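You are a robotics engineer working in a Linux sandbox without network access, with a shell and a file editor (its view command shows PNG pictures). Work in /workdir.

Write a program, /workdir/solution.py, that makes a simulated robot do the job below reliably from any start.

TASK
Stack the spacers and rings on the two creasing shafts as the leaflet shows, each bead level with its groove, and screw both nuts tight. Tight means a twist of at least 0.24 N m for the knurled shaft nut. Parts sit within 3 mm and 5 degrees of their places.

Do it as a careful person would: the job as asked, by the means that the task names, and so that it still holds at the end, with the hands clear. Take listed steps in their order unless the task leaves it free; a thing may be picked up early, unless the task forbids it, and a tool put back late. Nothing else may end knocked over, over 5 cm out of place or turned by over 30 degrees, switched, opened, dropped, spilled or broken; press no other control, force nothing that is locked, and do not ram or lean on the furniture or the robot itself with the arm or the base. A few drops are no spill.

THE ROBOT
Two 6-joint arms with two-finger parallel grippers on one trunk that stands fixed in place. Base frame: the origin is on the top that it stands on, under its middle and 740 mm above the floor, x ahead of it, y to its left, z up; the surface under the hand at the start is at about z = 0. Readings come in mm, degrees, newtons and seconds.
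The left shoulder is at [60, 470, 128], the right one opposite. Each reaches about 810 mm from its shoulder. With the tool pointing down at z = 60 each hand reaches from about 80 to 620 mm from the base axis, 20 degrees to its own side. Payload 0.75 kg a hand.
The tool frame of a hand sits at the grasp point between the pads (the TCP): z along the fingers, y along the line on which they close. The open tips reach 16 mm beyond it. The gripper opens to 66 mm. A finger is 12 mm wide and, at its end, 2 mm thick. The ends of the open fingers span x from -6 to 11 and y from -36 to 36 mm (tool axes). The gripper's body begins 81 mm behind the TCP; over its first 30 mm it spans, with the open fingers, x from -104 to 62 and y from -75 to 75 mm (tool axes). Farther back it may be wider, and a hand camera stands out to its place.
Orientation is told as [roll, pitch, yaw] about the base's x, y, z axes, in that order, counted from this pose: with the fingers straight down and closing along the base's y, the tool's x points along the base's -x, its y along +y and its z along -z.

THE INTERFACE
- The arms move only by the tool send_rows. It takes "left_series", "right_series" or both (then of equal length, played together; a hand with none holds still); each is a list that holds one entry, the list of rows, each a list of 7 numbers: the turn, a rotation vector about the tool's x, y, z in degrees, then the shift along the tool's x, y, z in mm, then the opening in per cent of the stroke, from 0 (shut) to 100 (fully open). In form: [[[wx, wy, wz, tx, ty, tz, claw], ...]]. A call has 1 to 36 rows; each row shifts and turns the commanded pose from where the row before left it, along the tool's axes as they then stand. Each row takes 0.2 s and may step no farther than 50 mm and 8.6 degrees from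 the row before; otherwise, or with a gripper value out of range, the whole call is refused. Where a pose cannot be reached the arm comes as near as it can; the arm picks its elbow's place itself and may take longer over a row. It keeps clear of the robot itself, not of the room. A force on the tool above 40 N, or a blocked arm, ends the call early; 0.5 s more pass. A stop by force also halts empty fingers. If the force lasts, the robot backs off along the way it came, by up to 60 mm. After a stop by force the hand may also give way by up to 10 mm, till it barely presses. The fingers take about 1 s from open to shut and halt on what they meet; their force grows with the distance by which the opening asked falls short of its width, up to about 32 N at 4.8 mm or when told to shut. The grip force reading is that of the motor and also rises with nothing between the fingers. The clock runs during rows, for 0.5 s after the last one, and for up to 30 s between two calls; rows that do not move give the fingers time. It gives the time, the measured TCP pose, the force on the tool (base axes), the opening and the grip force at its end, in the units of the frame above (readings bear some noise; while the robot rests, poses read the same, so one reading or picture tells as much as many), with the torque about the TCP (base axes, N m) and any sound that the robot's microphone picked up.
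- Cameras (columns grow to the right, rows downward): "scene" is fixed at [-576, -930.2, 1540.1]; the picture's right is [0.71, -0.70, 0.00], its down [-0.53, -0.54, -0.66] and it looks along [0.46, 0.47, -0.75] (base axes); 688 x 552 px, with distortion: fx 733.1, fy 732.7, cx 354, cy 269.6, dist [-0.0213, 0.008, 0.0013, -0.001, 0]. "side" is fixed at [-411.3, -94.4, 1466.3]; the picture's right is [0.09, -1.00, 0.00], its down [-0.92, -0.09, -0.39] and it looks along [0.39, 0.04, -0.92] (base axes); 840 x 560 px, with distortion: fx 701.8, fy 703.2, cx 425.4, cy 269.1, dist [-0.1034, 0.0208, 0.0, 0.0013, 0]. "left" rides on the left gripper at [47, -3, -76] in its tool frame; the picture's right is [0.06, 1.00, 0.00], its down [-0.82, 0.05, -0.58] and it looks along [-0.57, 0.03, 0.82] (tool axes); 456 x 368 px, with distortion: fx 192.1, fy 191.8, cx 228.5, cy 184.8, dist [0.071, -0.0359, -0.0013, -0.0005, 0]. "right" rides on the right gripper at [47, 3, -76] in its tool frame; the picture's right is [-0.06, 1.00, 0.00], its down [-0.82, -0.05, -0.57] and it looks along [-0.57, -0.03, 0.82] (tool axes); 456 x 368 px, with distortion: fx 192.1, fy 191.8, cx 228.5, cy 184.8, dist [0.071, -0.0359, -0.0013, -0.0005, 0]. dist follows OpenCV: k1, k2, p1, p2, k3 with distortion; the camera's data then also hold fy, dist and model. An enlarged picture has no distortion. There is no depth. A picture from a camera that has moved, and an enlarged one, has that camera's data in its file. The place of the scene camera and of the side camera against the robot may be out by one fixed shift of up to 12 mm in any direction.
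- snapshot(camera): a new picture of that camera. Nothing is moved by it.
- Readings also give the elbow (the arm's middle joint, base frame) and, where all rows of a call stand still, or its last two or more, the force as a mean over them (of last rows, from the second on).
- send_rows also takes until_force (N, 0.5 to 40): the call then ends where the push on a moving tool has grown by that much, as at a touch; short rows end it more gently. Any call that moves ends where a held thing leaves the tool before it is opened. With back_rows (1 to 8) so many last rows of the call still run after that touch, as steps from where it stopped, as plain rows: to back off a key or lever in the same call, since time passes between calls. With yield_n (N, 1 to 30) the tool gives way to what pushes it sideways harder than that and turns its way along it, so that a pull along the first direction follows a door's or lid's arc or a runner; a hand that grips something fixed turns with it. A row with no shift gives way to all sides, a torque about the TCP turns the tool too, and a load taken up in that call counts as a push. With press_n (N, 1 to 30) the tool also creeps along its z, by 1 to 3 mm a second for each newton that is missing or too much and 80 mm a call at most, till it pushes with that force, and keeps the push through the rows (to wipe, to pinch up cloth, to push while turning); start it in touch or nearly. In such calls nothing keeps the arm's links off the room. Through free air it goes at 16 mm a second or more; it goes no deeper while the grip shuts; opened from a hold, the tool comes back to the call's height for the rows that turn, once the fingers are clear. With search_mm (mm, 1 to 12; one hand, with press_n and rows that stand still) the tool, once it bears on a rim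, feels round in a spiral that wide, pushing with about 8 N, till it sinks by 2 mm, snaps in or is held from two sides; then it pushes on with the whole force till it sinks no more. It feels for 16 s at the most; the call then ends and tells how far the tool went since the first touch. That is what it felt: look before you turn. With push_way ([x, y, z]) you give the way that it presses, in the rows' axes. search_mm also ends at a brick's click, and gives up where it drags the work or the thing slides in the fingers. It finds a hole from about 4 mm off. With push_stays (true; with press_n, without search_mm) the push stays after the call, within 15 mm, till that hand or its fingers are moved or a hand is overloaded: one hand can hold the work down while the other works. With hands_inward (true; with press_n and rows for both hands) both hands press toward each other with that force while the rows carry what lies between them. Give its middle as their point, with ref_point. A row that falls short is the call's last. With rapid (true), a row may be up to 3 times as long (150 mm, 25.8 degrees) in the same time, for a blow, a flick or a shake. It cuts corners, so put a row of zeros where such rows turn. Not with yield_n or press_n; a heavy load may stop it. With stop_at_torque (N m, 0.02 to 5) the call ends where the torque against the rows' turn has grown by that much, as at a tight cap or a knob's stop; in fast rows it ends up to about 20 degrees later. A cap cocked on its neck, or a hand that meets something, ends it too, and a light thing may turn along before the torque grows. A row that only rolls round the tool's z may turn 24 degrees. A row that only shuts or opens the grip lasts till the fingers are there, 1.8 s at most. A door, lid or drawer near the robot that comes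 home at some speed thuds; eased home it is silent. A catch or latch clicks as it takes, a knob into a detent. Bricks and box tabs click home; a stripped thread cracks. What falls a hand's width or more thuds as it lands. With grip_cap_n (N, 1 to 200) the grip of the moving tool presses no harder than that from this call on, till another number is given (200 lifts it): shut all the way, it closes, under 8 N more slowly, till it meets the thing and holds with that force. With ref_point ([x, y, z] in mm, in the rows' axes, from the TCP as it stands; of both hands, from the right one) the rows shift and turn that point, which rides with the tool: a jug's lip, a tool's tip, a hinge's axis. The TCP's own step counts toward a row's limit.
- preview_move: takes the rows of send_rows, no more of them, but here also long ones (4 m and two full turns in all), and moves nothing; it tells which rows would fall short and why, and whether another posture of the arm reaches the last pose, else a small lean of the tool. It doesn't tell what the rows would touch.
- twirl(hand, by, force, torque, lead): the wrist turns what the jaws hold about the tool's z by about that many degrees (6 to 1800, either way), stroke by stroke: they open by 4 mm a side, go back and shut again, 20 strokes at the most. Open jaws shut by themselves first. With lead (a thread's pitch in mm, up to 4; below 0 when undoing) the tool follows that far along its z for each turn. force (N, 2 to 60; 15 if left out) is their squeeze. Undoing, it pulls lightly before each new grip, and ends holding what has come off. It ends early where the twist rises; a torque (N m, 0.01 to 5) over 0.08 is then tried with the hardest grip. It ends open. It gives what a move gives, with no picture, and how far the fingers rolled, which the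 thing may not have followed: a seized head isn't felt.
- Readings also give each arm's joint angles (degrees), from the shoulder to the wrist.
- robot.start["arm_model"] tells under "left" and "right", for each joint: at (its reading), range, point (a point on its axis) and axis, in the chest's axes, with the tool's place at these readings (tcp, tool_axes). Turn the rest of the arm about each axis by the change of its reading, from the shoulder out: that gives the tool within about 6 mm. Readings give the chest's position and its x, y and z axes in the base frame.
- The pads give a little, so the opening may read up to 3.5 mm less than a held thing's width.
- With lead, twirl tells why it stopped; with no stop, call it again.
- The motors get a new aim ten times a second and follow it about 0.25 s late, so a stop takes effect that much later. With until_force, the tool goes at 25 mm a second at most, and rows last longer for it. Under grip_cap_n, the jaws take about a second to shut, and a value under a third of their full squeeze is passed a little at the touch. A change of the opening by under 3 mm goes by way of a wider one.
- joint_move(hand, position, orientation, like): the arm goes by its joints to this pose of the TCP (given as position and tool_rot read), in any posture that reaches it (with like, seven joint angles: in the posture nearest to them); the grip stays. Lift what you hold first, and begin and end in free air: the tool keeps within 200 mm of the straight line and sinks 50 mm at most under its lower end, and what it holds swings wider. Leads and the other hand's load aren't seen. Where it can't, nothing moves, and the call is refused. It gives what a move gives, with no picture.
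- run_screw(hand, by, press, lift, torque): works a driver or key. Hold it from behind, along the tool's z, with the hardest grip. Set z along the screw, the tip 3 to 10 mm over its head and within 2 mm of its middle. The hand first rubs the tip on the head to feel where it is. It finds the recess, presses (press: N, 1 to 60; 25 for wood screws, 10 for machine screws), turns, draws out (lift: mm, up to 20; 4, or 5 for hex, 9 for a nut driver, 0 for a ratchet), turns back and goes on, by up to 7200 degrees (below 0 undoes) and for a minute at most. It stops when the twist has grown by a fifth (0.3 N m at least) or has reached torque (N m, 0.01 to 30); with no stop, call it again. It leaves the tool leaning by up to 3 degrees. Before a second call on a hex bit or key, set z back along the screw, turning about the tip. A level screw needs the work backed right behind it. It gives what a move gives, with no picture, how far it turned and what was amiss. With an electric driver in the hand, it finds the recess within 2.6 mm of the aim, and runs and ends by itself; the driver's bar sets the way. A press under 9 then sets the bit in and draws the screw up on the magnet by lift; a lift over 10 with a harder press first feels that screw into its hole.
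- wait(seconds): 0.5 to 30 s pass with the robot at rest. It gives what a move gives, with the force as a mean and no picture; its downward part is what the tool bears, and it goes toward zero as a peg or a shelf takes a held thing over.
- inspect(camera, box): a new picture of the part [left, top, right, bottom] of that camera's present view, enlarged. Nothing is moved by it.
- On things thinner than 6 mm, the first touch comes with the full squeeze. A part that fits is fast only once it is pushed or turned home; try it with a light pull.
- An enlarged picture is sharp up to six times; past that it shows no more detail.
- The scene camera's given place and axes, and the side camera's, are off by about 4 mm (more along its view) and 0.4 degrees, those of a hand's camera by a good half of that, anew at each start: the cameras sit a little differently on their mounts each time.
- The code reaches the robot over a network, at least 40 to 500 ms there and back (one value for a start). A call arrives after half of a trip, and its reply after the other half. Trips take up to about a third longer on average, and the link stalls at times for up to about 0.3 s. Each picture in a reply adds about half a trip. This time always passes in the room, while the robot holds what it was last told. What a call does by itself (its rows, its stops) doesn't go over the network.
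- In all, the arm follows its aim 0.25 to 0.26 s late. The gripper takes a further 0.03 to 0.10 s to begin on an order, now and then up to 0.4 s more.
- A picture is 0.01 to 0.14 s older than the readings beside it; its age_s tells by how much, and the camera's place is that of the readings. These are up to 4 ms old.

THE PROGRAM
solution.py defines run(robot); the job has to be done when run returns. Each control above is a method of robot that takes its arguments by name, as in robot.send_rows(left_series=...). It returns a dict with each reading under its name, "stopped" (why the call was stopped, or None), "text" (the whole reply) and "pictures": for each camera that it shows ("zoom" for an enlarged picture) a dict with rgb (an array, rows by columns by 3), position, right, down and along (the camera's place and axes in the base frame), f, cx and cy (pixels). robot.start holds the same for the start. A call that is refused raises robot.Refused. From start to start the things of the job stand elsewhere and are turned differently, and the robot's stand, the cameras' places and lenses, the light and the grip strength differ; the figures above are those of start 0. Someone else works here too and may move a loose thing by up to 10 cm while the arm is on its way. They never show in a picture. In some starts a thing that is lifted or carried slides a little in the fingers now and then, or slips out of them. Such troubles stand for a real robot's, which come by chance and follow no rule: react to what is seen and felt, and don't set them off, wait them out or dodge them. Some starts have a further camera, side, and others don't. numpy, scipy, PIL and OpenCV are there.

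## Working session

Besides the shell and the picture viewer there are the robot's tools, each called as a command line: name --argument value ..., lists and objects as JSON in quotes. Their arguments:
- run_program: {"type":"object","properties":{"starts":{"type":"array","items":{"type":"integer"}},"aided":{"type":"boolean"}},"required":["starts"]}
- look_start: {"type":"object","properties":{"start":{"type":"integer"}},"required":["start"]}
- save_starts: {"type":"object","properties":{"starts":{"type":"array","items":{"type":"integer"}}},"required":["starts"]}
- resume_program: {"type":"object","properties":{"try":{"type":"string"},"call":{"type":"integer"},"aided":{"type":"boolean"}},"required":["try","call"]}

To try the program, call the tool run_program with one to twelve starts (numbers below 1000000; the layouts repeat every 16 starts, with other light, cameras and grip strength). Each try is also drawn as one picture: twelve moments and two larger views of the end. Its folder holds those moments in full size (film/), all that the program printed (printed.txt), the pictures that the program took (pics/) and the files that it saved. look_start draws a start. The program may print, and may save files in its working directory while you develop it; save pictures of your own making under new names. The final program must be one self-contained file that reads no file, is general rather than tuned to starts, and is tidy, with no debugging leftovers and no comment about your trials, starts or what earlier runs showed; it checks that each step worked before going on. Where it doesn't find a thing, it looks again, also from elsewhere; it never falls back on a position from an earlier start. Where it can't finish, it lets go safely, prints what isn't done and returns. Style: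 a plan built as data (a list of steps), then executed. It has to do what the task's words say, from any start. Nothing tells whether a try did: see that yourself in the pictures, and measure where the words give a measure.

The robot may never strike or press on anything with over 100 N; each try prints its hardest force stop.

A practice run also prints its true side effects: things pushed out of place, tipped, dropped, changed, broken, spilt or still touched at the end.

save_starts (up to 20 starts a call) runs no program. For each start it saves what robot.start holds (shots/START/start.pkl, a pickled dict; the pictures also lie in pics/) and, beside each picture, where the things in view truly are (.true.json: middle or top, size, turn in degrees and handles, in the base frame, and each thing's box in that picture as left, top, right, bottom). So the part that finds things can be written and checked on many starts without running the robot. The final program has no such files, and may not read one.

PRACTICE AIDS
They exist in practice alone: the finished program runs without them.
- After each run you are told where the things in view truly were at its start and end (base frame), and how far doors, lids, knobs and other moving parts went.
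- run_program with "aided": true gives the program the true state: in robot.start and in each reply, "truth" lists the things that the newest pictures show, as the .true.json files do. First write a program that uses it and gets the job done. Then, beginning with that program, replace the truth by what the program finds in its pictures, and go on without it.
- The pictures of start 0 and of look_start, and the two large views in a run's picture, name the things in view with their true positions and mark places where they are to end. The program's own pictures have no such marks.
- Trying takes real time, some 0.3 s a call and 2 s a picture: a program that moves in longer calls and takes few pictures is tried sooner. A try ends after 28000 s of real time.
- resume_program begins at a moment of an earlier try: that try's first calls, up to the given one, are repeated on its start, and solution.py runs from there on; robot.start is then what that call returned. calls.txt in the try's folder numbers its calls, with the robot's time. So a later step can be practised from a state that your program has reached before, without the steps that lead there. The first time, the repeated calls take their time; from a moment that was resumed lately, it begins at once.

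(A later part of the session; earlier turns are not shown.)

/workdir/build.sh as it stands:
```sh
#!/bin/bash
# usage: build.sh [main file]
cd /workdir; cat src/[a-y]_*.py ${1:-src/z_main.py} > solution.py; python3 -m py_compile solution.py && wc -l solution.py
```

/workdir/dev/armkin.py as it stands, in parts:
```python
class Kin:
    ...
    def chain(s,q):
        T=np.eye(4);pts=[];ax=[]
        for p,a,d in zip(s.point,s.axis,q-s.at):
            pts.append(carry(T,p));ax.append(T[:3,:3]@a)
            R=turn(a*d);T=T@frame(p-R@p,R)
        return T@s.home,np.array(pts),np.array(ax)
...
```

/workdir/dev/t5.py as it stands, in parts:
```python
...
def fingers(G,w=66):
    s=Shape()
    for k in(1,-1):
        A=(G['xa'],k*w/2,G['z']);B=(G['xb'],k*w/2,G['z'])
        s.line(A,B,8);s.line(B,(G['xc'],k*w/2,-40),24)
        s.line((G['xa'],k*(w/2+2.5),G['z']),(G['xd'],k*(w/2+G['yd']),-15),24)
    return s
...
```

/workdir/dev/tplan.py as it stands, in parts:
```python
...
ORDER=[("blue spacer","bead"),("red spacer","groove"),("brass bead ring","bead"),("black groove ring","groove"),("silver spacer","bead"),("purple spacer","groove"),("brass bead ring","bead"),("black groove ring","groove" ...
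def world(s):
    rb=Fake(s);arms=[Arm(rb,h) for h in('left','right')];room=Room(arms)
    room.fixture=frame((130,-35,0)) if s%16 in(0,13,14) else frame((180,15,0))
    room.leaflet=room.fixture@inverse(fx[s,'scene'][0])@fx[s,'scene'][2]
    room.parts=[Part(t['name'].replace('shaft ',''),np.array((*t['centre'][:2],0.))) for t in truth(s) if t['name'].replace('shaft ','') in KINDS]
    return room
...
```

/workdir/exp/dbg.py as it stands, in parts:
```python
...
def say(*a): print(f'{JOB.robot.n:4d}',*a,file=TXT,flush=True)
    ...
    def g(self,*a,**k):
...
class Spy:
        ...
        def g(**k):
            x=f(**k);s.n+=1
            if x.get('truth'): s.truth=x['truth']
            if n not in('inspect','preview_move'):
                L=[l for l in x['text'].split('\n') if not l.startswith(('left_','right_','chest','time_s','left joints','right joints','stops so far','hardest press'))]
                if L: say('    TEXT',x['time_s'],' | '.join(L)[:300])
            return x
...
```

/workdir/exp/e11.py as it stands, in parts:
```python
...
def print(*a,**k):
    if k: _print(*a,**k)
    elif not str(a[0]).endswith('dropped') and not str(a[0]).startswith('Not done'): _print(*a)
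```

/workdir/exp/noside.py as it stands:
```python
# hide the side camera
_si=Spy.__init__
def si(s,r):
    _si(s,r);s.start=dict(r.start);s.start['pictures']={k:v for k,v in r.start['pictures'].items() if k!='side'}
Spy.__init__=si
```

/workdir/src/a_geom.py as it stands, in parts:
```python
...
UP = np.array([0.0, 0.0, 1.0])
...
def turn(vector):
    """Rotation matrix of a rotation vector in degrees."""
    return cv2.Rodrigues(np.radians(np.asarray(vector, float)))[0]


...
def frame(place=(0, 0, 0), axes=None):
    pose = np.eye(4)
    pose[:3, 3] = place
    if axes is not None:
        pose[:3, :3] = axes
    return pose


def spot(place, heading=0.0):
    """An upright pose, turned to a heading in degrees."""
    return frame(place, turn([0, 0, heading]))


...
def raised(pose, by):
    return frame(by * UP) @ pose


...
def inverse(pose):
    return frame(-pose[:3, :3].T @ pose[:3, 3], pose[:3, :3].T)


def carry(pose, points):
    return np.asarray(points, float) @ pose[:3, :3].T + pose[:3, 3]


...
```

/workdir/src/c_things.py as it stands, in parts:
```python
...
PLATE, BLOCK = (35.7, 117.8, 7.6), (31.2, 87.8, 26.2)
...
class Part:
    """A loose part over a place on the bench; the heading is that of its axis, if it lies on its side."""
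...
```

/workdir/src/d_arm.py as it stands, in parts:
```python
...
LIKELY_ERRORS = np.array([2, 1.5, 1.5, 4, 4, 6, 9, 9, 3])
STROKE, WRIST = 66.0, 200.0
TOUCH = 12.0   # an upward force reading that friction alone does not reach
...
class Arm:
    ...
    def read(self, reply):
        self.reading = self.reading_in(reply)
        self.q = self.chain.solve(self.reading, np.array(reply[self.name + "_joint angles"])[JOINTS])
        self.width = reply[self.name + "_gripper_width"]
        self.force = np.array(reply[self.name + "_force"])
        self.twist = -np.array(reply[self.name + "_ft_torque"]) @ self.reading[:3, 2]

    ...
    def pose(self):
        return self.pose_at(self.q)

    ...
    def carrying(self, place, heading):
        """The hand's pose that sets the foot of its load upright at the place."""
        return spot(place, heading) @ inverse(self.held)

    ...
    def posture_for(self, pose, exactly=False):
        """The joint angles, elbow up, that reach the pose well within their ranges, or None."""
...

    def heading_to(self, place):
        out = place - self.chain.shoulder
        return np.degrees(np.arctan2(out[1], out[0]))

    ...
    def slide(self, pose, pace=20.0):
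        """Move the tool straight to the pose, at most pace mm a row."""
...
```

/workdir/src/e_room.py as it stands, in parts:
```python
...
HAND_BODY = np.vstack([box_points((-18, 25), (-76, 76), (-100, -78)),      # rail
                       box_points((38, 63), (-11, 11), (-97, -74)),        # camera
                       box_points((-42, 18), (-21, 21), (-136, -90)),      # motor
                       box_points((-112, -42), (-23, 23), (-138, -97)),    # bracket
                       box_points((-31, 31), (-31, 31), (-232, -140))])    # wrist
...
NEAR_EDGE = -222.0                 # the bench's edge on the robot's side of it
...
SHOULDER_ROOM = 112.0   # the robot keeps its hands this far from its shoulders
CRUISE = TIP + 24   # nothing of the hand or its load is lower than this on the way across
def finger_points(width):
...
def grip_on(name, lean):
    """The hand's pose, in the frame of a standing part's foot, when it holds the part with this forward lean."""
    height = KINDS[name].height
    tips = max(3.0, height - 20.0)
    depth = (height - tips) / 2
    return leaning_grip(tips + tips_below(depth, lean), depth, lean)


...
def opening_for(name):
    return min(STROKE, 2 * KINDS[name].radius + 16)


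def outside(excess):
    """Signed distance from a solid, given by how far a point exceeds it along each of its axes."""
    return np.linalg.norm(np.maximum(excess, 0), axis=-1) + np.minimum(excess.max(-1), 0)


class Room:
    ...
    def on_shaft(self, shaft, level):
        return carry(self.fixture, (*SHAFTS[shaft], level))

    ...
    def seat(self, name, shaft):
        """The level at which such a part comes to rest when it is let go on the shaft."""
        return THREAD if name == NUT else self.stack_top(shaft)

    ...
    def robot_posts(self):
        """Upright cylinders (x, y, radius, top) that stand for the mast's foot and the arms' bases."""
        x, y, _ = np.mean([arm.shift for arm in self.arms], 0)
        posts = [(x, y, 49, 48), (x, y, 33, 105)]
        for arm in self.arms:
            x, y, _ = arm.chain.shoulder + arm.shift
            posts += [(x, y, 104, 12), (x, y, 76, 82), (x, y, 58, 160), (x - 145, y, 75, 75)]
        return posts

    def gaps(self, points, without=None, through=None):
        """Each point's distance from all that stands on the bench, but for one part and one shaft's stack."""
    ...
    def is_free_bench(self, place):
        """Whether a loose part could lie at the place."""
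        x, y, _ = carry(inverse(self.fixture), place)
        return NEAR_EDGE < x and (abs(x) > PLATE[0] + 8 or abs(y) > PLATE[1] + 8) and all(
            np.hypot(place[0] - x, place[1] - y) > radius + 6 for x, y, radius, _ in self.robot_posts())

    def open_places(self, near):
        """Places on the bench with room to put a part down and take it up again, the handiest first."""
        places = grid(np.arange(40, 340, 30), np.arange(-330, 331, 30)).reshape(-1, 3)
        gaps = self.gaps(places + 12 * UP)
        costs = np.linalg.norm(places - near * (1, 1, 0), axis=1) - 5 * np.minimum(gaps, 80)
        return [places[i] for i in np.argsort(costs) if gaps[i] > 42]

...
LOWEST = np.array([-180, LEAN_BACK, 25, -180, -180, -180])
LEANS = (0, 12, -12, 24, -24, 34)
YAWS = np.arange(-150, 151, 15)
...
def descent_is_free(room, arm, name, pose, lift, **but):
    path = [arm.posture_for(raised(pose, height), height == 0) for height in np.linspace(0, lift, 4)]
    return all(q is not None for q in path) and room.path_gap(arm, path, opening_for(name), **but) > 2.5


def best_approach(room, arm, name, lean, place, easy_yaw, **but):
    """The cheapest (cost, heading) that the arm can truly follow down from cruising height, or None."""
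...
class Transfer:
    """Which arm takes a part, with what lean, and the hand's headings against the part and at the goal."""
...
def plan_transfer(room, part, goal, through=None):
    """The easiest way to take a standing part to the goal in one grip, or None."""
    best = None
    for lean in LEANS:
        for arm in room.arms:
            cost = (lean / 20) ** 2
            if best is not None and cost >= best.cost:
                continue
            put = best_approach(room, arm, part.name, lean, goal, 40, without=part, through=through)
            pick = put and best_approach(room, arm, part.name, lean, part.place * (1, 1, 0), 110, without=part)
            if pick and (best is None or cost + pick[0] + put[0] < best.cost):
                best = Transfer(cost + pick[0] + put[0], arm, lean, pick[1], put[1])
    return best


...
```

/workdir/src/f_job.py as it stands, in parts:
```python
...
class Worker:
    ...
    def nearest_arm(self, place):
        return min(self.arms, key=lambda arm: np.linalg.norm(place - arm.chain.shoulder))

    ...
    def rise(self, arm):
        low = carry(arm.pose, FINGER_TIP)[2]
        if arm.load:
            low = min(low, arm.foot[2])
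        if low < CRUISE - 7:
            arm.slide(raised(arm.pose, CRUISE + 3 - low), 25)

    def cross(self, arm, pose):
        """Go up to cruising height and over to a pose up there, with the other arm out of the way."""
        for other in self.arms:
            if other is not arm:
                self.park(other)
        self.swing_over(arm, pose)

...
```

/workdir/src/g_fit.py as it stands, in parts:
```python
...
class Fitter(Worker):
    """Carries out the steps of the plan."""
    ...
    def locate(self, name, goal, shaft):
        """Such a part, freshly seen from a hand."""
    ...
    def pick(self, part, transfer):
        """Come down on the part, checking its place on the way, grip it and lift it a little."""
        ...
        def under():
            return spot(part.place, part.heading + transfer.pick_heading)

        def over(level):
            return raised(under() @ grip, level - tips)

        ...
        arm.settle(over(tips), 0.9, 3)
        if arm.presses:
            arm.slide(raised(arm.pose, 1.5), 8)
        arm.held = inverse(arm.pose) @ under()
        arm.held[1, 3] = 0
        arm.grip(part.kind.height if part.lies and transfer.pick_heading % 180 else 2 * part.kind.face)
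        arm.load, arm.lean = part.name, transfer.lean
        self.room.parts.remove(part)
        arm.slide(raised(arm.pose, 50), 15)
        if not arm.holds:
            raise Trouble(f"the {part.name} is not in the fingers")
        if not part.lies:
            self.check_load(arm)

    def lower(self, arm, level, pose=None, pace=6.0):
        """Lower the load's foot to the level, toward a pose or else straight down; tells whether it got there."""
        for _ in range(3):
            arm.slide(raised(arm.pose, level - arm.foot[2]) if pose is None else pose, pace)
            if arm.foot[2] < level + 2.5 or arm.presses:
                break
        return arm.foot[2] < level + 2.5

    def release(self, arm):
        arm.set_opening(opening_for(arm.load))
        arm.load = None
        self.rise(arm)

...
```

```bash
cd /workdir && grep -v "slide\|TEXT" runs/030_start29/trace.txt | cut -c1-330
```

```text
 142 shoulder [ 56.3 464.9 128.4]
 147 -80 0 -15 3 130:ok 115:ok 100:NO [ 80. -20. 157.  -0.  57.  -1.]left hand would fall short: row 2 (row 2: the arm would meet the robot's body; short by 14.0 mm and 0.0 degrees; no clear posture reaches the last pose from here)
 150 -80 0 -15 14 130:ok 115:ok 100:NO [ 80. -22. 156.  -0.  61.  -1.]left hand would fall short: row 2 (row 2: the arm would meet the robot's body; short by 12.0 mm and 0.0 degrees; no clear posture reaches the last pose from here)
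 154 -80 0 -30 3 130:ok 115:ok 100:ok 85:NO [ 80.  -7. 151.  -0.  65.  -1.]left hand would fall short: row 2 (row 2: the arm would meet the robot's body; short by 25.0 mm and 0.0 degrees; no clear posture reaches the last pose from here)
 157 -80 0 -30 14 130:ok 115:ok 100:NO [ 80.  -7. 148.  -0.  68.  -1.]left hand would fall short: row 2 (row 2: the arm would meet the robot's body; short by 5.0 mm and 0.0 degrees; no clear posture reaches the last pose from here)
 161 -80 0 -45 3 130:ok 115:ok 100:ok 85:NO [ 80.   7. 144.  -0.  73.  -1.]left hand would fall short: row 2 (row 2: the arm would meet the robot's body; short by 19.0 mm and 0.0 degrees; no clear posture reaches the last pose from here; it does with the tool turned by [19.0, 18.0, 15.0] degrees about th
 165 -80 0 -45 14 130:ok 115:ok 100:ok 85:NO [ 80.   4. 144.  -0.  76.  -1.]left hand would fall short: row 2 (row 2: the arm would meet the robot's body; short by 34.0 mm and 0.0 degrees; no clear posture reaches the last pose from here)
 170 -80 0 -60 3 130:ok 115:ok 100:ok 85:ok 73:NO [ 80.  19. 140.  -0.  80.  -1.]left hand would fall short: row 2 (row 2: the arm would meet the robot's body; short by 50.0 mm and 0.0 degrees; no clear posture reaches the last pose from here; it does with the tool turned by [10.0, 7.0, 9.0] degrees about the 
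 174 -80 0 -60 14 130:ok 115:ok 100:ok 85:NO [ 80.  18. 137.  -0.  84.  -1.]left hand would fall short: row 2 (row 2: the arm would meet the robot's body; short by 35.0 mm and 0.0 degrees; no clear posture reaches the last pose from here)
 175 -80 0 -75 3 130:NO [ 80.  36. 121.  -0.  97.  -1.]left hand would fall short: row 1 (row 1: joint 5 at its end (1 is at the shoulder); short by 4.0 mm and 2.0 degrees; another posture of the arm reaches the last pose)
 176 -80 0 -75 14 130:NO [ 80.  34. 122.  -0.  98.  -1.]left hand would fall short: row 1 (row 1: joint 5 at its end (1 is at the shoulder); short by 9.0 mm and 5.0 degrees; another posture of the arm reaches the last pose)
 177 -80 180 -15 3 130:NO [ 80. -15. 152.  -0.  57. 179.]left hand would fall short: row 1, 2 (row 1: joint 6 at its end (1 is at the shoulder); short by 4.0 mm and 5.0 degrees; no clear posture reaches the last pose from here; it does with the tool turned by [2.0, -14.0, -4.0] degrees 
 178 -80 180 -15 14 130:NO [ 80. -18. 151.  -0.  60. 179.]left hand would fall short: row 1, 2 (row 1: joint 6 at its end (1 is at the shoulder); short by 3.0 mm and 5.0 degrees; no clear posture reaches the last pose from here; it does with the tool turned by [2.0, -14.0, -4.0] degrees 
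 179 -80 180 -30 3 130:NO [ 80.  -2. 144.  -0.  67. 179.]left hand would fall short: row 1, 2 (row 1: joint 6 at its end (1 is at the shoulder); short by 4.0 mm and 6.0 degrees; no clear posture reaches the last pose from here; it does with the tool turned by [2.0, -13.0, -7.0] degrees 
 180 -80 180 -30 14 130:NO [ 80.  -4. 143.  -0.  70. 179.]left hand would fall short: row 1, 2 (row 1: joint 6 at its end (1 is at the shoulder); short by 4.0 mm and 6.0 degrees; no clear posture reaches the last pose from here; it does with the tool turned by [2.0, -13.0, -7.0] degrees 
 181 -80 180 -45 3 130:NO [ 80.  11. 136.  -0.  77. 179.]left hand would fall short: row 1, 2 (row 1: joint 6 at its end (1 is at the shoulder); short by 4.0 mm and 6.0 degrees; no clear posture reaches the last pose from here; it does with the tool turned by [1.0, -11.0, -11.0] degrees
 182 -80 180 -45 14 130:NO [ 80.   9. 135.  -0.  80. 179.]left hand would fall short: row 1, 2 (row 1: joint 6 at its end (1 is at the shoulder); short by 4.0 mm and 6.0 degrees; no clear posture reaches the last pose from here; it does with the tool turned by [1.0, -11.0, -11.0] degrees
 183 -80 180 -60 3 130:NO [ 80.  23. 128.  -0.  88. 179.]left hand would fall short: row 1, 2 (row 1: joint 6 at its end (1 is at the shoulder); short by 4.0 mm and 6.0 degrees; no clear posture reaches the last pose from here; it does with the tool turned by [1.0, -8.0, -13.0] degrees 
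 184 -80 180 -60 14 130:NO [ 80.  21. 128.  -0.  90. 179.]left hand would fall short: row 1, 2 (row 1: joint 6 at its end (1 is at the shoulder); short by 4.0 mm and 6.0 degrees; no clear posture reaches the last pose from here; it does with the tool turned by [1.0, -8.0, -13.0] degrees 
 185 -80 180 -75 3 130:NO [ 80.  34. 122.  -0.  97. 179.]left hand would fall short: row 1, 2 (row 1: joint 5 at its end (1 is at the shoulder); short by 19.0 mm and 25.0 degrees; no clear posture reaches the last pose from here; it does with the tool turned by [0.0, -4.0, -14.0] degree
 186 -80 180 -75 14 130:NO [ 80.  32. 123.  -0.  99. 179.]left hand would fall short: row 1, 2 (row 1: joint 5 at its end (1 is at the shoulder); short by 23.0 mm and 33.0 degrees; no clear posture reaches the last pose from here; it does with the tool turned by [0.0, -4.0, -14.0] degree
 189 -30 0 -15 3 130:ok 115:ok 100:NO [ 30. -20. 157.  -0.  57.  -1.]left hand would fall short: row 2 (row 2: the arm would meet the robot's body; short by 17.0 mm and 0.0 degrees; no clear posture reaches the last pose from here)
 192 -30 0 -15 14 130:ok 115:ok 100:NO [ 30. -22. 156.  -0.  61.  -1.]left hand would fall short: row 2 (row 2: the arm would meet the robot's body; short by 18.0 mm and 0.0 degrees; no clear posture reaches the last pose from here)
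 195 -30 0 -30 3 130:ok 115:ok 100:NO [ 30.  -5. 149.  -0.  65.  -1.]left hand would fall short: row 2 (row 2: the arm would meet the robot's body; short by 5.0 mm and 0.0 degrees; no clear posture reaches the last pose from here; it does with the tool turned by [8.0, 13.0, 0.0] degrees about the b
 198 -30 0 -30 14 130:ok 115:ok 100:NO [ 30.  -7. 148.  -0.  68.  -1.]left hand would fall short: row 2 (row 2: the arm would meet the robot's body; short by 15.0 mm and 0.0 degrees; no clear posture reaches the last pose from here)
 202 -30 0 -45 3 130:ok 115:ok 100:ok 85:NO [ 30.   7. 144.  -0.  73.  -1.]left hand would fall short: row 2 (row 2: the arm would meet the robot's body; short by 31.0 mm and 0.0 degrees; no clear posture reaches the last pose from here; it does with the tool turned by [16.0, 26.0, 0.0] degrees about the
 205 -30 0 -45 14 130:ok 115:ok 100:NO [ 30.   6. 141.  -0.  77.  -1.]left hand would fall short: row 2 (row 2: the arm would meet the robot's body; short by 11.0 mm and 0.0 degrees; no clear posture reaches the last pose from here; it does with the tool turned by [-18.0, 11.0, 21.0] degrees about t
 210 -30 0 -60 3 130:ok 115:ok 100:ok 85:ok 73:NO [ 30.  19. 140.  -0.  80.  -1.]left hand would fall short: row 2 (row 2: the arm would meet the robot's body; short by 54.0 mm and 0.0 degrees; no clear posture reaches the last pose from here; it does with the tool turned by [8.0, 13.0, 0.0] degrees about the 
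 214 -30 0 -60 14 130:ok 115:ok 100:ok 85:NO [ 30.  18. 137.  -0.  84.  -1.]left hand would fall short: row 2 (row 2: the arm would meet the robot's body; short by 38.0 mm and 0.0 degrees; no clear posture reaches the last pose from here)
 215 -30 0 -75 3 130:NO [ 30.  36. 121.  -0.  97.  -1.]left hand would fall short: row 1 (row 1: joint 5 at its end (1 is at the shoulder); short by 6.0 mm and 2.0 degrees; another posture of the arm reaches the last pose)
 216 -30 0 -75 14 130:NO [ 30.  34. 122.  -0.  98.  -1.]left hand would fall short: row 1 (row 1: joint 5 at its end (1 is at the shoulder); short by 15.0 mm and 5.0 degrees; another posture of the arm reaches the last pose)
 217 -30 180 -15 3 130:NO [ 30. -15. 152.  -0.  57. 179.]left hand would fall short: row 1, 2 (row 1: joint 6 at its end (1 is at the shoulder); short by 8.0 mm and 4.0 degrees; no clear posture reaches the last pose from here; it does with the tool turned by [12.0, -8.0, -4.0] degrees 
 218 -30 180 -15 14 130:NO [ 30. -18. 151.  -0.  60. 179.]left hand would fall short: row 1, 2 (row 1: joint 6 at its end (1 is at the shoulder); short by 8.0 mm and 4.0 degrees; no clear posture reaches the last pose from here; it does with the tool turned by [12.0, -8.0, -4.0] degrees 
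 219 -30 180 -30 3 130:NO [ 30.  -2. 144.  -0.  67. 179.]left hand would fall short: row 1, 2 (row 1: joint 6 at its end (1 is at the shoulder); short by 8.0 mm and 5.0 degrees; no clear posture reaches the last pose from here; it does with the tool turned by [11.0, -7.0, -7.0] degrees 
 220 -30 180 -30 14 130:NO [ 30.  -4. 143.  -0.  70. 179.]left hand would fall short: row 1, 2 (row 1: joint 6 at its end (1 is at the shoulder); short by 8.0 mm and 5.0 degrees; no clear posture reaches the last pose from here; it does with the tool turned by [11.0, -7.0, -7.0] degrees 
 221 -30 180 -45 3 130:NO [ 30.  11. 136.  -0.  77. 179.]left hand would fall short: row 1, 2 (row 1: joint 6 at its end (1 is at the shoulder); short by 9.0 mm and 5.0 degrees; no clear posture reaches the last pose from here; it does with the tool turned by [9.0, -6.0, -11.0] degrees 
 222 -30 180 -45 14 130:NO [ 30.   9. 135.  -0.  80. 179.]left hand would fall short: row 1, 2 (row 1: joint 6 at its end (1 is at the shoulder); short by 8.0 mm and 5.0 degrees; no clear posture reaches the last pose from here; it does with the tool turned by [9.0, -6.0, -11.0] degrees 
 223 -30 180 -60 3 130:NO [ 30.  23. 128.  -0.  88. 179.]left hand would fall short: row 1, 2 (row 1: joint 6 at its end (1 is at the shoulder); short by 8.0 mm and 5.0 degrees; no clear posture reaches the last pose from here; it does with the tool turned by [7.0, -4.0, -13.0] degrees 
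 224 -30 180 -60 14 130:NO [ 30.  21. 128.  -0.  90. 179.]left hand would fall short: row 1, 2 (row 1: joint 6 at its end (1 is at the shoulder); short by 8.0 mm and 5.0 degrees; no clear posture reaches the last pose from here; it does with the tool turned by [7.0, -4.0, -13.0] degrees 
 225 -30 180 -75 3 130:NO [ 30.  34. 122.  -0.  97. 179.]left hand would fall short: row 1, 2 (row 1: joint 5, 6 at its end (1 is at the shoulder); short by 10.0 mm and 6.0 degrees; no clear posture reaches the last pose from here; it does with the tool turned by [3.0, -2.0, -14.0] degr
 226 -30 180 -75 14 130:NO [ 30.  32. 123.  -0.  99. 179.]left hand would fall short: row 1, 2 (row 1: joint 5 at its end (1 is at the shoulder); short by 18.0 mm and 11.0 degrees; no clear posture reaches the last pose from here; it does with the tool turned by [3.0, -2.0, -14.0] degree
```

```bash
cd /workdir; cat dev/tplan.py; grep -l "not where it was" runs/0*/printed.txt; grep -h "examine [a-z]* 0\.[0-3]" runs/0{15,16,17,18,19,20,21,22,24,29}*/trace.txt | wc -l
```

```text
from common import *
fx=pickle.load(open('fx.pkl','rb'))
class Fake:
    def __init__(s,k): s.start=start(k)
ORDER=[("blue spacer","bead"),("red spacer","groove"),("brass bead ring","bead"),("black groove ring","groove"),("silver spacer","bead"),("purple spacer","groove"),("brass bead ring","bead"),("black groove ring","groove"),("orange spacer","bead"),("green spacer","groove"),(NUT,"bead"),(NUT,"groove")]
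def world(s):
    rb=Fake(s);arms=[Arm(rb,h) for h in('left','right')];room=Room(arms)
    room.fixture=frame((130,-35,0)) if s%16 in(0,13,14) else frame((180,15,0))
    room.leaflet=room.fixture@inverse(fx[s,'scene'][0])@fx[s,'scene'][2]
    room.parts=[Part(t['name'].replace('shaft ',''),np.array((*t['centre'][:2],0.))) for t in truth(s) if t['name'].replace('shaft ','') in KINDS]
    return room
if __name__=='__main__':
  for s in range(16):
    room=world(s)
    out=[];t0=time.time()
    for name,shaft in ORDER:
        goal=room.on_shaft(shaft,max(room.seat(name,shaft),110))
        o=[(plan_transfer(room,p,goal,shaft),p) for p in room.parts if p.name==name]
        ok=[x for x in o if x[0]]
        if not ok: out.append(name[:3]+':NONE'+str(o[0][1].place[:2]));p=o[0][1]
        else:
            t,p=min(ok,key=lambda x:x[0].cost)
            g=room.hand_gaps([spot(p.place,t.pick_heading)@grip_on(name,t.lean)],opening_for(name),without=p)[0]
            out.append(f"{name[:3]}:{t.arm.name[0]}{t.lean or ''}"+(f" g{g:.0f}" if g<12 else ''))
        room.parts.remove(p);room.stacks[shaft].append((name,room.seat(name,shaft)))
    print(s,round(time.time()-t0,1),' '.join(out))
runs/011_start3/printed.txt
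runs/022_start4/printed.txt
runs/024_start16/printed.txt
runs/024_start17/printed.txt
runs/024_start20/printed.txt
runs/025_start21/printed.txt
runs/027_start23/printed.txt
runs/029_start27/printed.txt
runs/029_start28/printed.txt
runs/029_start29/printed.txt
runs/029_start30/printed.txt
21grep: runs/021*/trace.txt: No such file or directory
```

```bash
cd /workdir && python3 - <<'EOF'
import glob,re,numpy as np
for d in sorted(glob.glob('runs/0*')):
    try: L=open(d+'/trace.txt').read().split('\n')
    except: continue
    if int(d[5:8])<15 or int(d[5:8]) in(23,25,26,27): continue
    for i,l in enumerate(L):
        if 'TROUBLE' in l and 'not where' in l:
            nm=re.search(r'the (\w+)',l)[1][:3]
            before=[x for x in L[:i] if ' parts ' in x][-1]
            after=[x for x in L[i:] if ' parts ' in x and f"'{nm}'" in x][:1]
            pk=[x for x in L[:i] if ' pick ' in x and 'slide' not in x]
            f=lambda s:re.findall(rf"\('{nm}', [\d.]+, (-?\d+), (-?\d+)\)",s)
            print(d[5:],len(pk),nm,f(before),[f(a) for a in after]);break
EOF
```

```text
022_start4 1 blu [('172', '-196')] [[('134', '-270')]]
024_start16 7 pur [('188', '-334')] [[('133', '-341')]]
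024_start17 5 sil [('19', '92')] [[('63', '148')]]
024_start20 2 red [('167', '188')] [[('229', '232')]]
029_start27 3 red [('46', '57')] [[('54', '56')]]
029_start28 7 bra [('330', '268')] [[('350', '342')]]
029_start29 4 bra [('72', '324')] [[('8', '199')]]
029_start30 1 blu [('213', '-11')] [[('276', '64')]]
```

```bash
cd /workdir/dev && cat > t21.py <<'EOF'
from tplan import *
from multiprocessing import Pool
cv2.setNumThreads(1)
def case(k):
    rng=np.random.default_rng(k);s=k%16;room=world(s);n=rng.integers(8)
    for name,shaft in ORDER[:n]:
        p=[p for p in room.parts if p.name==name][0];room.parts.remove(p);room.stacks[shaft].append((name,room.seat(name,shaft)))
    name,shaft=ORDER[n];P=[p for p in room.parts if p.name==name];p=P[rng.integers(len(P))];r=p.kind.radius
    for _ in range(50):
        q=p.place+turn([0,0,rng.uniform(0,360)])@(rng.uniform(50,100),0,0)
        l=carry(inverse(room.fixture),q);m=carry(inverse(room.leaflet),q)
        if l[0]<NEAR_EDGE+r or outside(np.abs(l[:2])-PLATE[:2])<r+CLR: continue
        if outside(np.abs(m[:2]-(96,0))-(96,210))<r+CLR: continue
        if any(o is not p and np.linalg.norm(o.place-q)<r+o.kind.radius+CLR for o in room.parts): continue
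        break
    p.place=q
    return room,p,shaft
CLR=8
def one(k):
    room,p,shaft=case(k);name=p.name;q=p.place
    goal=room.on_shaft(shaft,max(room.seat(name,shaft),110))
    if not room.is_free_bench(q): res='hidden'
    elif plan_transfer(room,p,goal,shaft): res='direct'
    else:
        res='none'
        for place in room.open_places((p.place+goal)/2)[:12]:
            if plan_transfer(room,p,place) and plan_transfer(room,Part(name,place),goal,shaft): res='relay';break
    l=carry(inverse(room.fixture),q);m=carry(inverse(room.leaflet),q)
    return k,res,name,q[:2],dict(base=min(np.linalg.norm((q-a.chain.shoulder)[:2]) for a in room.arms),mast=np.linalg.norm(q),fix=outside(np.abs(l[:2])-PLATE[:2]),leaf=outside(np.abs(m[:2]-(96,0))-(96,210)),part=min(np.linalg.norm(o.place-q) for o in room.parts if o is not p))
if __name__=='__main__':
    t=time.time();O=Pool(2).map(one,range(480),8);print(time.time()-t)
    import collections;print(collections.Counter(o[1] for o in O))
    for o in O:
        if o[1]!='direct': print(o[0],o[1],o[2][:6],o[3].round(),{k:int(v) for k,v in o[4].items() if v<(190 if k=='base' else 110 if k=='mast' else 70)})
EOF
OMP_NUM_THREADS=1 python3 t21.py
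```

```text
156.64828157424927
Counter({'direct': 443, 'hidden': 24, 'none': 13})
2 hidden brass  [138. 439.] {'base': 83}
15 none black  [ 167. -390.] {'base': 134}
21 hidden brass  [ 1. 39.] {'mast': 39}
58 hidden silver [ 15. 393.] {'base': 89}
62 hidden black  [  14. -422.] {'base': 66}
106 none silver [ 34. 355.] {'base': 118}
124 hidden black  [ 113. -420.] {'base': 72}
149 hidden brass  [102. 369.] {'base': 109}
157 hidden blue s [  51. -389.] {'base': 81}
158 hidden black  [  29. -411.] {'base': 66}
159 none black  [  80. -359.] {'base': 112}
160 none blue s [ 182. -450.] {'base': 123}
162 hidden silver [ 70. 403.] {'base': 67}
186 none blue s [ 140. -372.] {'base': 126, 'part': 68}
218 none silver [-13. 364.] {'base': 128}
225 hidden brass  [ 50. 379.] {'base': 91}
226 none black  [ 138. -385.] {'base': 115}
234 hidden black  [  7. -22.] {'mast': 23}
237 none brass  [127. 360.] {'base': 128}
240 hidden black  [  -2. -386.] {'base': 104}
274 hidden silver [ 71. 393.] {'base': 77}
287 none black  [ 129. -377.] {'base': 115}
306 hidden brass  [147. 407.] {'base': 107}
330 none silver [-24. 396.] {'base': 112}
346 none silver [ 40. 347.] {'base': 124}
357 hidden purple [-25. -42.] {'mast': 48}
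365 hidden blue s [  14. -417.] {'base': 70}
392 hidden black  [  3. -48.] {'mast': 48}
399 hidden black  [ 121. -404.] {'base': 90}
408 hidden brass  [ 50. 365.] {'base': 105}
416 none purple [  80. -337.] {'base': 133}
424 hidden brass  [ 34. 370.] {'base': 103}
425 none red sp [ 16. 345.] {'base': 132}
447 hidden black  [ 109. -391.] {'base': 93}
449 hidden brass  [ 89. 383.] {'base': 91}
465 hidden brass  [ 83. 371.] {'base': 101}
466 hidden silver [ 31. 394.] {'base': 80}
```

```bash
cd /workdir && python3 - <<'EOF'
def sub(p,a,b):
    s=open(p).read();assert s.count(a)==1,(p,a,s.count(a));open(p,'w').write(s.replace(a,b))
sub('src/d_arm.py','''    def heading_to(self, place):''','''    def lifted(self, pose, by):
        """The pose raised; a hand that leans in toward the arm's own base backs out along its fingers."""
        out, back = (pose[:3, 3] - self.chain.shoulder) * (1, 1, 0), pose[:3, 2] / pose[2, 2]
        return frame(by * (back if np.linalg.norm(out) < BASE_ROOM and back @ out > 0 else UP)) @ pose

    def heading_to(self, place):''')
sub('src/d_arm.py','''STROKE, WRIST = 66.0, 200.0''','''STROKE, WRIST, BASE_ROOM = 66.0, 200.0, 142.0''')
sub('src/e_room.py','(x, y, 104, 12)','(x, y, 90, 12)')
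sub('src/e_room.py','np.arange(-330, 331, 30)','np.arange(-300, 301, 30)')
sub('src/e_room.py','LEANS = (0, 12, -12, 24, -24, 34)','LEANS = (0, 12, -12, 24, -24, 34, -36)')
sub('src/e_room.py','arm.posture_for(raised(pose, height), height == 0)','arm.posture_for(arm.lifted(pose, height), height == 0)')
sub('src/f_job.py','arm.slide(raised(arm.pose, CRUISE + 3 - low), 25)','arm.slide(arm.lifted(arm.pose, CRUISE + 3 - low), 25)')
sub('src/g_fit.py','return raised(under() @ grip, level - tips)','return arm.lifted(under() @ grip, level - tips)')
sub('src/g_fit.py','arm.slide(raised(arm.pose, 50), 15)','arm.slide(arm.lifted(arm.pose, 50), 15)')
EOF
cd dev; OMP_NUM_THREADS=1 python3 t21.py; python3 tplan.py
```

```text
151.79026222229004
Counter({'direct': 454, 'hidden': 18, 'none': 8})
2 hidden brass  [138. 439.] {'base': 83}
21 hidden brass  [ 1. 39.] {'mast': 39}
58 hidden silver [ 15. 393.] {'base': 89}
62 hidden black  [  14. -422.] {'base': 66}
124 hidden black  [ 113. -420.] {'base': 72}
149 none brass  [102. 369.] {'base': 109}
157 hidden blue s [  51. -389.] {'base': 81}
158 hidden black  [  29. -411.] {'base': 66}
159 none black  [  80. -359.] {'base': 112}
162 hidden silver [ 70. 403.] {'base': 67}
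225 hidden brass  [ 50. 379.] {'base': 91}
234 hidden black  [  7. -22.] {'mast': 23}
240 none black  [  -2. -386.] {'base': 104}
274 hidden silver [ 71. 393.] {'base': 77}
306 none brass  [147. 407.] {'base': 107}
330 none silver [-24. 396.] {'base': 112}
357 hidden purple [-25. -42.] {'mast': 48}
365 hidden blue s [  14. -417.] {'base': 70}
392 hidden black  [  3. -48.] {'mast': 48}
399 hidden black  [ 121. -404.] {'base': 90}
408 none brass  [ 50. 365.] {'base': 105}
424 none brass  [ 34. 370.] {'base': 103}
447 hidden black  [ 109. -391.] {'base': 93}
449 hidden brass  [ 89. 383.] {'base': 91}
465 none brass  [ 83. 371.] {'base': 101}
466 hidden silver [ 31. 394.] {'base': 80}
0 7.2 blu:r12 red:r bra:l bla:r sil:l pur:r-24 bra:l12 bla:r-12 ora:l gre:r knu:r12 knu:l24
1 5.3 blu:l red:r12 bra:l-12 bla:r sil:l12 pur:r bra:l-12 bla:r ora:l gre:r knu:l knu:r
2 6.2 blu:r24 red:l12 bra:l bla:r sil:l-24 pur:r12 bra:l-24 bla:r ora:l gre:r knu:l12 knu:r12
3 4.1 blu:r24 red:l24 bra:l bla:r sil:l pur:r bra:l12 bla:r ora:l12 gre:r knu:l knu:r
4 7.1 blu:r24 red:l12 bra:l bla:r24 sil:l pur:r12 bra:l12 bla:l12 g8 ora:r24 g5 gre:r-12 knu:l knu:r
5 7.6 blu:r24 red:l12 bra:l bla:r sil:r24 pur:r12 bra:l-12 bla:r ora:l-12 gre:r knu:l knu:r34
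6 4.6 blu:r-36 red:l12 bra:l bla:r sil:l24 pur:r12 bra:l bla:r ora:l gre:r knu:l knu:r
7 4.2 blu:r24 red:l12 bra:l bla:r sil:l24 pur:r bra:l bla:r ora:l gre:r knu:l-12 knu:r
8 4.5 blu:r24 red:l12 bra:l bla:r sil:l pur:r24 bra:l-12 bla:r ora:l gre:r knu:l knu:r
9 5.7 blu:r24 red:l24 bra:l bla:r sil:l-12 pur:r bra:r24 bla:r ora:l gre:r g5 knu:l knu:r
10 6.5 blu:r24 red:l12 bra:l bla:r sil:l-12 pur:r bra:l24 bla:r12 ora:l gre:r knu:l knu:r-24
11 6.2 blu:r24 red:l12 bra:l bla:r sil:l pur:r bra:l bla:r-24 ora:l gre:r knu:l knu:r
12 7.8 blu:r24 red:r g9 bra:l bla:r sil:l24 pur:r12 bra:l bla:r-24 ora:l gre:r knu:l12 knu:r12
13 7.5 blu:r-24 red:l24 bra:l bla:r sil:l pur:r bra:l-36 bla:r ora:l gre:r knu:r12 knu:l24
14 6.7 blu:r12 red:l24 bra:l bla:r sil:l pur:r bra:l bla:r-24 g12 ora:l gre:r knu:r12 knu:l34 g10
15 8.6 blu:r24 red:l12 bra:l bla:r-12 sil:l pur:r bra:l-12 bla:l24 g5 ora:l gre:r knu:l-12 knu:r g10
```

```bash
cd /workdir && python3 - <<'EOF'
def sub(p,a,b):
    s=open(p).read();assert s.count(a)==1,(p,a,s.count(a));open(p,'w').write(s.replace(a,b))
sub('src/e_room.py','LEANS = (0, 12, -12, 24, -24, 34, -36)','LEANS = {0: 0.0, 12: 0.36, -12: 0.36, 24: 1.44, -24: 1.44, 34: 2.9, -41: 40.0}   # and what each counts against a grip')
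sub('src/e_room.py','''    for lean in LEANS:
        for arm in room.arms:
            cost = (lean / 20) ** 2
''','''    for lean, cost in LEANS.items():
        for arm in room.arms:
''')
EOF
cd dev; OMP_NUM_THREADS=1 python3 t21.py | grep -v hidden
```

```text
167.28373956680298
106 none silver [ 34. 355.] {'base': 118}
149 none brass  [102. 369.] {'base': 109}
159 none black  [  80. -359.] {'base': 112}
218 none silver [-13. 364.] {'base': 128}
226 none black  [ 138. -385.] {'base': 115}
240 none black  [  -2. -386.] {'base': 104}
287 none black  [ 129. -377.] {'base': 115}
306 none brass  [147. 407.] {'base': 107}
330 none silver [-24. 396.] {'base': 112}
346 none silver [ 40. 347.] {'base': 124}
408 none brass  [ 50. 365.] {'base': 105}
416 none purple [  80. -337.] {'base': 133}
424 none brass  [ 34. 370.] {'base': 103}
465 none brass  [ 83. 371.] {'base': 101}
```

```bash
cd /workdir/dev && cat > t22.py <<'EOF'
from t21 import *
for k in (106,149,159,240,306,416,465):
    room,p,shaft=case(k);arm=min(room.arms,key=lambda a:np.linalg.norm(a.chain.shoulder-p.place))
    for lean in(-36,-41):
        h=arm.heading_to(p.place);pose=spot(p.place,h)@grip_on(p.name,lean)
        pts=carry(pose,np.vstack([HAND_BODY,finger_points(opening_for(p.name))]));g=room.gaps(pts,without=p)
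        qs=[arm.posture_for(arm.lifted(pose,z),z==0) for z in np.linspace(0,CRUISE,4)]
        goal=room.on_shaft(shaft,110)
        print(k,p.name[:4],lean,'gap',g.min().round(),pts[g.argmin()].round(),'bench',pts[:len(HAND_BODY),2].min().round(),'sh',(np.linalg.norm(pts-arm.chain.shoulder,axis=1).min()-SHOULDER_ROOM).round(),[q is not None for q in qs],
           'pick',best_approach(room,arm,p.name,lean,p.place,110,without=p) is not None,'put',best_approach(room,arm,p.name,lean,goal,40,without=p,through=shaft) is not None,
           'relay',sum(best_approach(room,arm,p.name,lean,pl,40,without=p) is not None for pl in room.open_places((p.place+goal)/2)[:12]))
EOF
python3 t22.py
```

```text
106 silv -36 gap 26.0 [ 60. 360.  28.] bench 48.0 sh 5.0 [True, True, True, True] pick True put True relay 12
106 silv -41 gap 26.0 [ 60. 360.  29.] bench 34.0 sh 14.0 [True, True, True, False] pick False put True relay 12
149 bras -36 gap 17.0 [129. 389.   9.] bench 29.0 sh -0.0 [True, True, True, True] pick False put True relay 12
149 bras -41 gap 17.0 [129. 389.  10.] bench 15.0 sh 9.0 [True, True, True, False] pick False put True relay 12
159 blac -36 gap 13.0 [ 118. -210.   29.] bench 29.0 sh 0.0 [True, True, True, True] pick False put True relay 12
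159 blac -41 gap 3.0 [ 117. -218.   23.] bench 15.0 sh 9.0 [True, True, True, False] pick False put True relay 12
240 blac -36 gap -9.0 [ -49. -414.   57.] bench 29.0 sh -8.0 [True, True, True, True] pick False put True relay 12
240 blac -41 gap -8.0 [ -58. -410.   67.] bench 15.0 sh 1.0 [True, True, True, False] pick False put True relay 12
306 bras -36 gap 15.0 [160. 438.   9.] bench 29.0 sh -2.0 [True, True, True, True] pick False put True relay 12
306 bras -41 gap 15.0 [160. 438.  10.] bench 15.0 sh 7.0 [True, True, True, False] pick False put True relay 12
416 purp -36 gap 11.0 [  45. -312.   29.] bench 40.0 sh 21.0 [True, True, True, True] pick True put True relay 12
416 purp -41 gap 10.0 [  45. -312.   27.] bench 26.0 sh 29.0 [True, True, True, False] pick False put True relay 12
465 bras -36 gap 9.0 [113. 386.   9.] bench 29.0 sh -8.0 [True, True, True, True] pick False put True relay 12
465 bras -41 gap 9.0 [113. 387.  10.] bench 15.0 sh 1.0 [True, True, True, False] pick False put True relay 12
```

```bash
cd /workdir && python3 - <<'EOF'
def sub(p,a,b):
    s=open(p).read();assert s.count(a)==1,(p,a,s.count(a));open(p,'w').write(s.replace(a,b))
sub('src/d_arm.py','''        """The pose raised; a hand that leans in toward the arm's own base backs out along its fingers."""
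        out, back = (pose[:3, 3] - self.chain.shoulder) * (1, 1, 0), pose[:3, 2] / pose[2, 2]
        return frame(by * (back if np.linalg.norm(out) < BASE_ROOM and back @ out > 0 else UP)) @ pose
''','''        """The pose raised; a hand that leans in toward the arm's own base first backs out along its fingers."""
        out, back = (pose[:3, 3] - self.chain.shoulder) * (1, 1, 0), pose[:3, 2] / pose[2, 2] - UP
        slanted = min(by, 60) if np.linalg.norm(out) < BASE_ROOM and back @ out > 0 else 0
        return frame(by * UP + slanted * back) @ pose
''')
EOF
cd dev; python3 t22.py; OMP_NUM_THREADS=1 python3 t21.py | grep -v hidden
```

```text
106 silv -36 gap 26.0 [ 60. 360.  28.] bench 48.0 sh 5.0 [True, True, True, True] pick True put True relay 12
106 silv -41 gap 26.0 [ 60. 360.  29.] bench 34.0 sh 14.0 [True, True, True, False] pick True put True relay 12
149 bras -36 gap 17.0 [129. 389.   9.] bench 29.0 sh -0.0 [True, True, True, True] pick False put True relay 12
149 bras -41 gap 17.0 [129. 389.  10.] bench 15.0 sh 9.0 [True, True, True, True] pick True put True relay 12
159 blac -36 gap 13.0 [ 118. -210.   29.] bench 29.0 sh 0.0 [True, True, True, True] pick False put True relay 12
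159 blac -41 gap 3.0 [ 117. -218.   23.] bench 15.0 sh 9.0 [True, True, True, True] pick True put True relay 12
240 blac -36 gap -9.0 [ -49. -414.   57.] bench 29.0 sh -8.0 [True, True, True, True] pick False put True relay 12
240 blac -41 gap -8.0 [ -58. -410.   67.] bench 15.0 sh 1.0 [True, True, True, True] pick False put True relay 12
306 bras -36 gap 15.0 [160. 438.   9.] bench 29.0 sh -2.0 [True, True, True, True] pick False put True relay 12
306 bras -41 gap 15.0 [160. 438.  10.] bench 15.0 sh 7.0 [True, True, True, True] pick True put True relay 12
416 purp -36 gap 11.0 [  45. -312.   29.] bench 40.0 sh 21.0 [True, True, True, True] pick True put True relay 12
416 purp -41 gap 10.0 [  45. -312.   27.] bench 26.0 sh 29.0 [True, True, True, True] pick True put True relay 12
465 bras -36 gap 9.0 [113. 386.   9.] bench 29.0 sh -8.0 [True, True, True, True] pick False put True relay 12
465 bras -41 gap 9.0 [113. 387.  10.] bench 15.0 sh 1.0 [True, True, True, True] pick False put True relay 12
116.54279232025146
240 none black  [  -2. -386.] {'base': 104}
330 none silver [-24. 396.] {'base': 112}
465 none brass  [ 83. 371.] {'base': 101}
```

```bash
cd /workdir && cat > exp/e14.py <<'EOF'
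# carry parts to the arm's base first, then let the job find them; force a relay now and then
_st=Fitter.stack;DONE=set();RS=iter([106,112,120,108,130,115,110,125,105,118]*2)
_pt=plan_transfer;FORCE=[None]
def plan_transfer(room,part,goal,through=None):
    if through and FORCE[0] is not None and np.linalg.norm(part.place-FORCE[0])<30: return None
    return _pt(room,part,goal,through)
def stack(self,name,shaft):
    key=(shaft,len(self.room.stacks[shaft]))
    if key not in DONE:
        DONE.add(key);r=next(RS);FORCE[0]=None
        part=self.locate(name,self.room.on_shaft(shaft,110),shaft);arm=self.nearest_arm(part.place)
        ap=best_approach(self.room,arm,name,-41,part.place*(1,1,0),110,without=part)
        for b in(60,80,40,20,90):
            place=(arm.chain.shoulder+arm.shift)*(1,1,0)+turn([0,0,-arm.side*b])@(r,0,0)
            put=best_approach(self.room,arm,name,-41,place,40,without=part)
            if ap and put and self.room.gaps(place+14*UP,without=part)>12:
                old=part.place.copy()
                self.pick(part,Transfer(0,arm,-41,ap[1],put[1]))
                P=arm.carrying(place+.5*UP,put[1])
                self.cross(arm,arm.lifted(P,CRUISE));arm.slide(arm.lifted(P,60),25);arm.slide(arm.lifted(P,12),12)
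                self.lower(arm,.5,P);self.release(arm);self.room.parts.append(Part(name,(old+2*place)/3))
                say('PLACED',name,place,r)
                if len(DONE)%2==0: FORCE[0]=place
                break
    _st(self,name,shaft)
Fitter.stack=stack
_mp=make_plan
def make_plan(): return _mp()[:10]
EOF
./build.sh "src/z_main.py exp/dbg.py exp/noside.py exp/e14.py"
```

```text
1928 solution.py
```

run_program --starts '[27,12]'

```text
start 27: the program ran to its end; ended at 1041 s after 541 calls; force stops 1, the hardest at 54 N; side effects: none; picture: runs/031_start27/film.png
truly, at the start (base frame, mm): blue spacer middle [222.0, -257.0, 7.0], turned 20.0 degrees; brass bead ring middle [119.0, 260.0, 7.0], turned -113.0 degrees; silver spacer middle [286.0, 288.0, 21.0], turned 48.0 degrees; brass bead ring middle [70.0, 165.0, 7.0], turned 81.0 degrees; orange spacer middle [290.0, 85.0, 12.0], turned -78.0 degrees; red spacer middle [269.0, 361.0, 5.0], turned -41.0 degrees; black groove ring middle [102.0, -121.0, 11.0], turned 62.0 degrees; purple spacer middle [199.0, -182.0, 17.0], turned 67.0 degrees; black groove ring middle [143.0, -348.0, 11.0], turned 27.0 degrees; green spacer middle [259.0, -102.0, 10.0], turned -115.0 degrees; knurled shaft nut middle [257.0, 214.0, 8.0], turned -145.0 degrees; knurled shaft nut middle [-3.0, -159.0, 8.0], turned -142.0 degrees; rubber feed roller middle [252.0, -635.0, 24.0], turned 180.0 degrees; roller rest middle [215.0, -635.0, 14.0], turned -90.0 degrees; brass glue roller middle [180.0, -641.0, 25.0], turned 180.0 degrees; glue trough middle [70.0, -645.0, 14.0], turned -90.0 degrees
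truly, at the end (base frame, mm): blue spacer middle [180.0, 70.0, 47.0], turned -115.0 degrees; brass bead ring middle [113.0, 364.0, 7.0], turned -74.0 degrees; silver spacer middle [64.0, 343.0, 17.0], turned -8.0 degrees; brass bead ring middle [180.0, 70.0, 61.0], turned 94.0 degrees; orange spacer middle [290.0, 85.0, 12.0], turned -78.0 degrees; red spacer middle [180.0, -40.0, 45.0], turned -38.0 degrees; black groove ring middle [180.0, -40.0, 61.0], turned -96.0 degrees; purple spacer middle [199.0, -182.0, 17.0], turned 67.0 degrees; black groove ring middle [143.0, -348.0, 11.0], turned 27.0 degrees; green spacer middle [259.0, -102.0, 10.0], turned -115.0 degrees; knurled shaft nut middle [257.0, 214.0, 8.0], turned -145.0 degrees; knurled shaft nut middle [-3.0, -159.0, 8.0], turned -142.0 degrees; rubber feed roller middle [252.0, -635.0, 24.0], turned 180.0 degrees; roller rest middle [215.0, -635.0, 14.0], turned -90.0 degrees; brass glue roller middle [180.0, -641.0, 25.0], turned 180.0 degrees
Setback in 'put the black groove ring on the groove shaft': stopped in row 5 (right hand): the force on the tool passed its limit at 54 N (the readings are from after the stop); the commanded pose is now the measured one
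Setback in 'put the silver spacer on the bead shaft': no silver spacer is in sight
Setback in 'put the silver spacer on the bead shaft': no silver spacer is in sight
Setback in 'put the silver spacer on the bead shaft': no silver spacer is in sight
Setback in 'put the silver spacer on the bead shaft': no silver spacer is in sight
Setback in 'put the silver spacer on the bead shaft': no silver spacer is in sight
Setback in 'put the silver spacer on the bead shaft': the silver spacer lies where no hand can take it
Setback in 'put the silver spacer on the bead shaft': the silver spacer lies where no hand can take it
Setback in 'put the silver spacer on the bead shaft': the silver spacer lies where no hand can take it
Not done: put the silver spacer on the bead shaft
Not done: put the purple spacer on the groove shaft

start 12: the program ran to its end; ended at 969 s after 516 calls; force stops 0; side effects: none; picture: runs/031_start12/film.png
truly, at the start (base frame, mm): blue spacer middle [249.0, -138.0, 7.0], turned -129.0 degrees; brass bead ring middle [319.0, 277.0, 7.0], turned 15.0 degrees; silver spacer middle [251.0, 15.0, 21.0], turned -135.0 degrees; brass bead ring middle [194.0, 273.0, 7.0], turned -74.0 degrees; orange spacer middle [24.0, 150.0, 12.0], turned -61.0 degrees; red spacer middle [106.0, -52.0, 5.0], turned -68.0 degrees; black groove ring middle [233.0, -242.0, 11.0], turned 121.0 degrees; purple spacer middle [371.0, -257.0, 17.0], turned 103.0 degrees; black groove ring middle [91.0, -324.0, 11.0], turned 38.0 degrees; green spacer middle [173.0, -151.0, 10.0], turned 123.0 degrees; knurled shaft nut middle [306.0, 181.0, 8.0], turned -78.0 degrees; knurled shaft nut middle [13.0, -96.0, 8.0], turned 72.0 degrees; leaflet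 middle [455.0, 12.0, 133.0], turned -94.0 degrees; rubber feed roller middle [252.0, -635.0, 24.0], turned 180.0 degrees; roller rest middle [215.0, -635.0, 14.0], turned -90.0 degrees; brass glue roller middle [180.0, -641.0, 25.0], turned 180.0 degrees
truly, at the end (base frame, mm): blue spacer middle [180.0, 70.0, 47.0], turned -146.0 degrees; brass bead ring middle [180.0, 70.0, 61.0], turned 4.0 degrees; silver spacer middle [180.0, 70.0, 89.0], turned 15.0 degrees; brass bead ring middle [120.0, 367.0, 7.0], turned -4.0 degrees; orange spacer middle [24.0, 150.0, 12.0], turned -61.0 degrees; red spacer middle [180.0, -40.0, 45.0], turned 130.0 degrees; black groove ring middle [180.0, -40.0, 61.0], turned -149.0 degrees; purple spacer middle [128.0, -357.0, 17.0], turned -132.0 degrees; black groove ring middle [91.0, -324.0, 11.0], turned 38.0 degrees; green spacer middle [173.0, -151.0, 10.0], turned 123.0 degrees; knurled shaft nut middle [306.0, 181.0, 8.0], turned -78.0 degrees; knurled shaft nut middle [13.0, -96.0, 8.0], turned 72.0 degrees; rubber feed roller middle [252.0, -635.0, 24.0], turned 180.0 degrees; roller rest middle [215.0, -635.0, 14.0], turned -90.0 degrees; brass glue roller middle [180.0, -641.0, 25.0], turned 180.0 degrees
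Setback in 'put the blue spacer on the bead shaft': the blue spacer is not where it was
Setback in 'put the black groove ring on the groove shaft': the black groove ring does not sit well in the fingers
Setback in 'put the purple spacer on the groove shaft': no purple spacer is in sight
Setback in 'put the purple spacer on the groove shaft': the purple spacer lies where no hand can take it
Setback in 'put the purple spacer on the groove shaft': the purple spacer lies where no hand can take it
Setback in 'put the purple spacer on the groove shaft': the purple spacer lies where no hand can take it
Setback in 'put the purple spacer on the groove shaft': the purple spacer lies where no hand can take it
Setback in 'put the purple spacer on the groove shaft': the purple spacer lies where no hand can take it
Setback in 'put the purple spacer on the groove shaft': the purple spacer lies where no hand can take it
Setback in 'put the purple spacer on the groove shaft': the purple spacer lies where no hand can take it
Not done: put the purple spacer on the groove shaft
```

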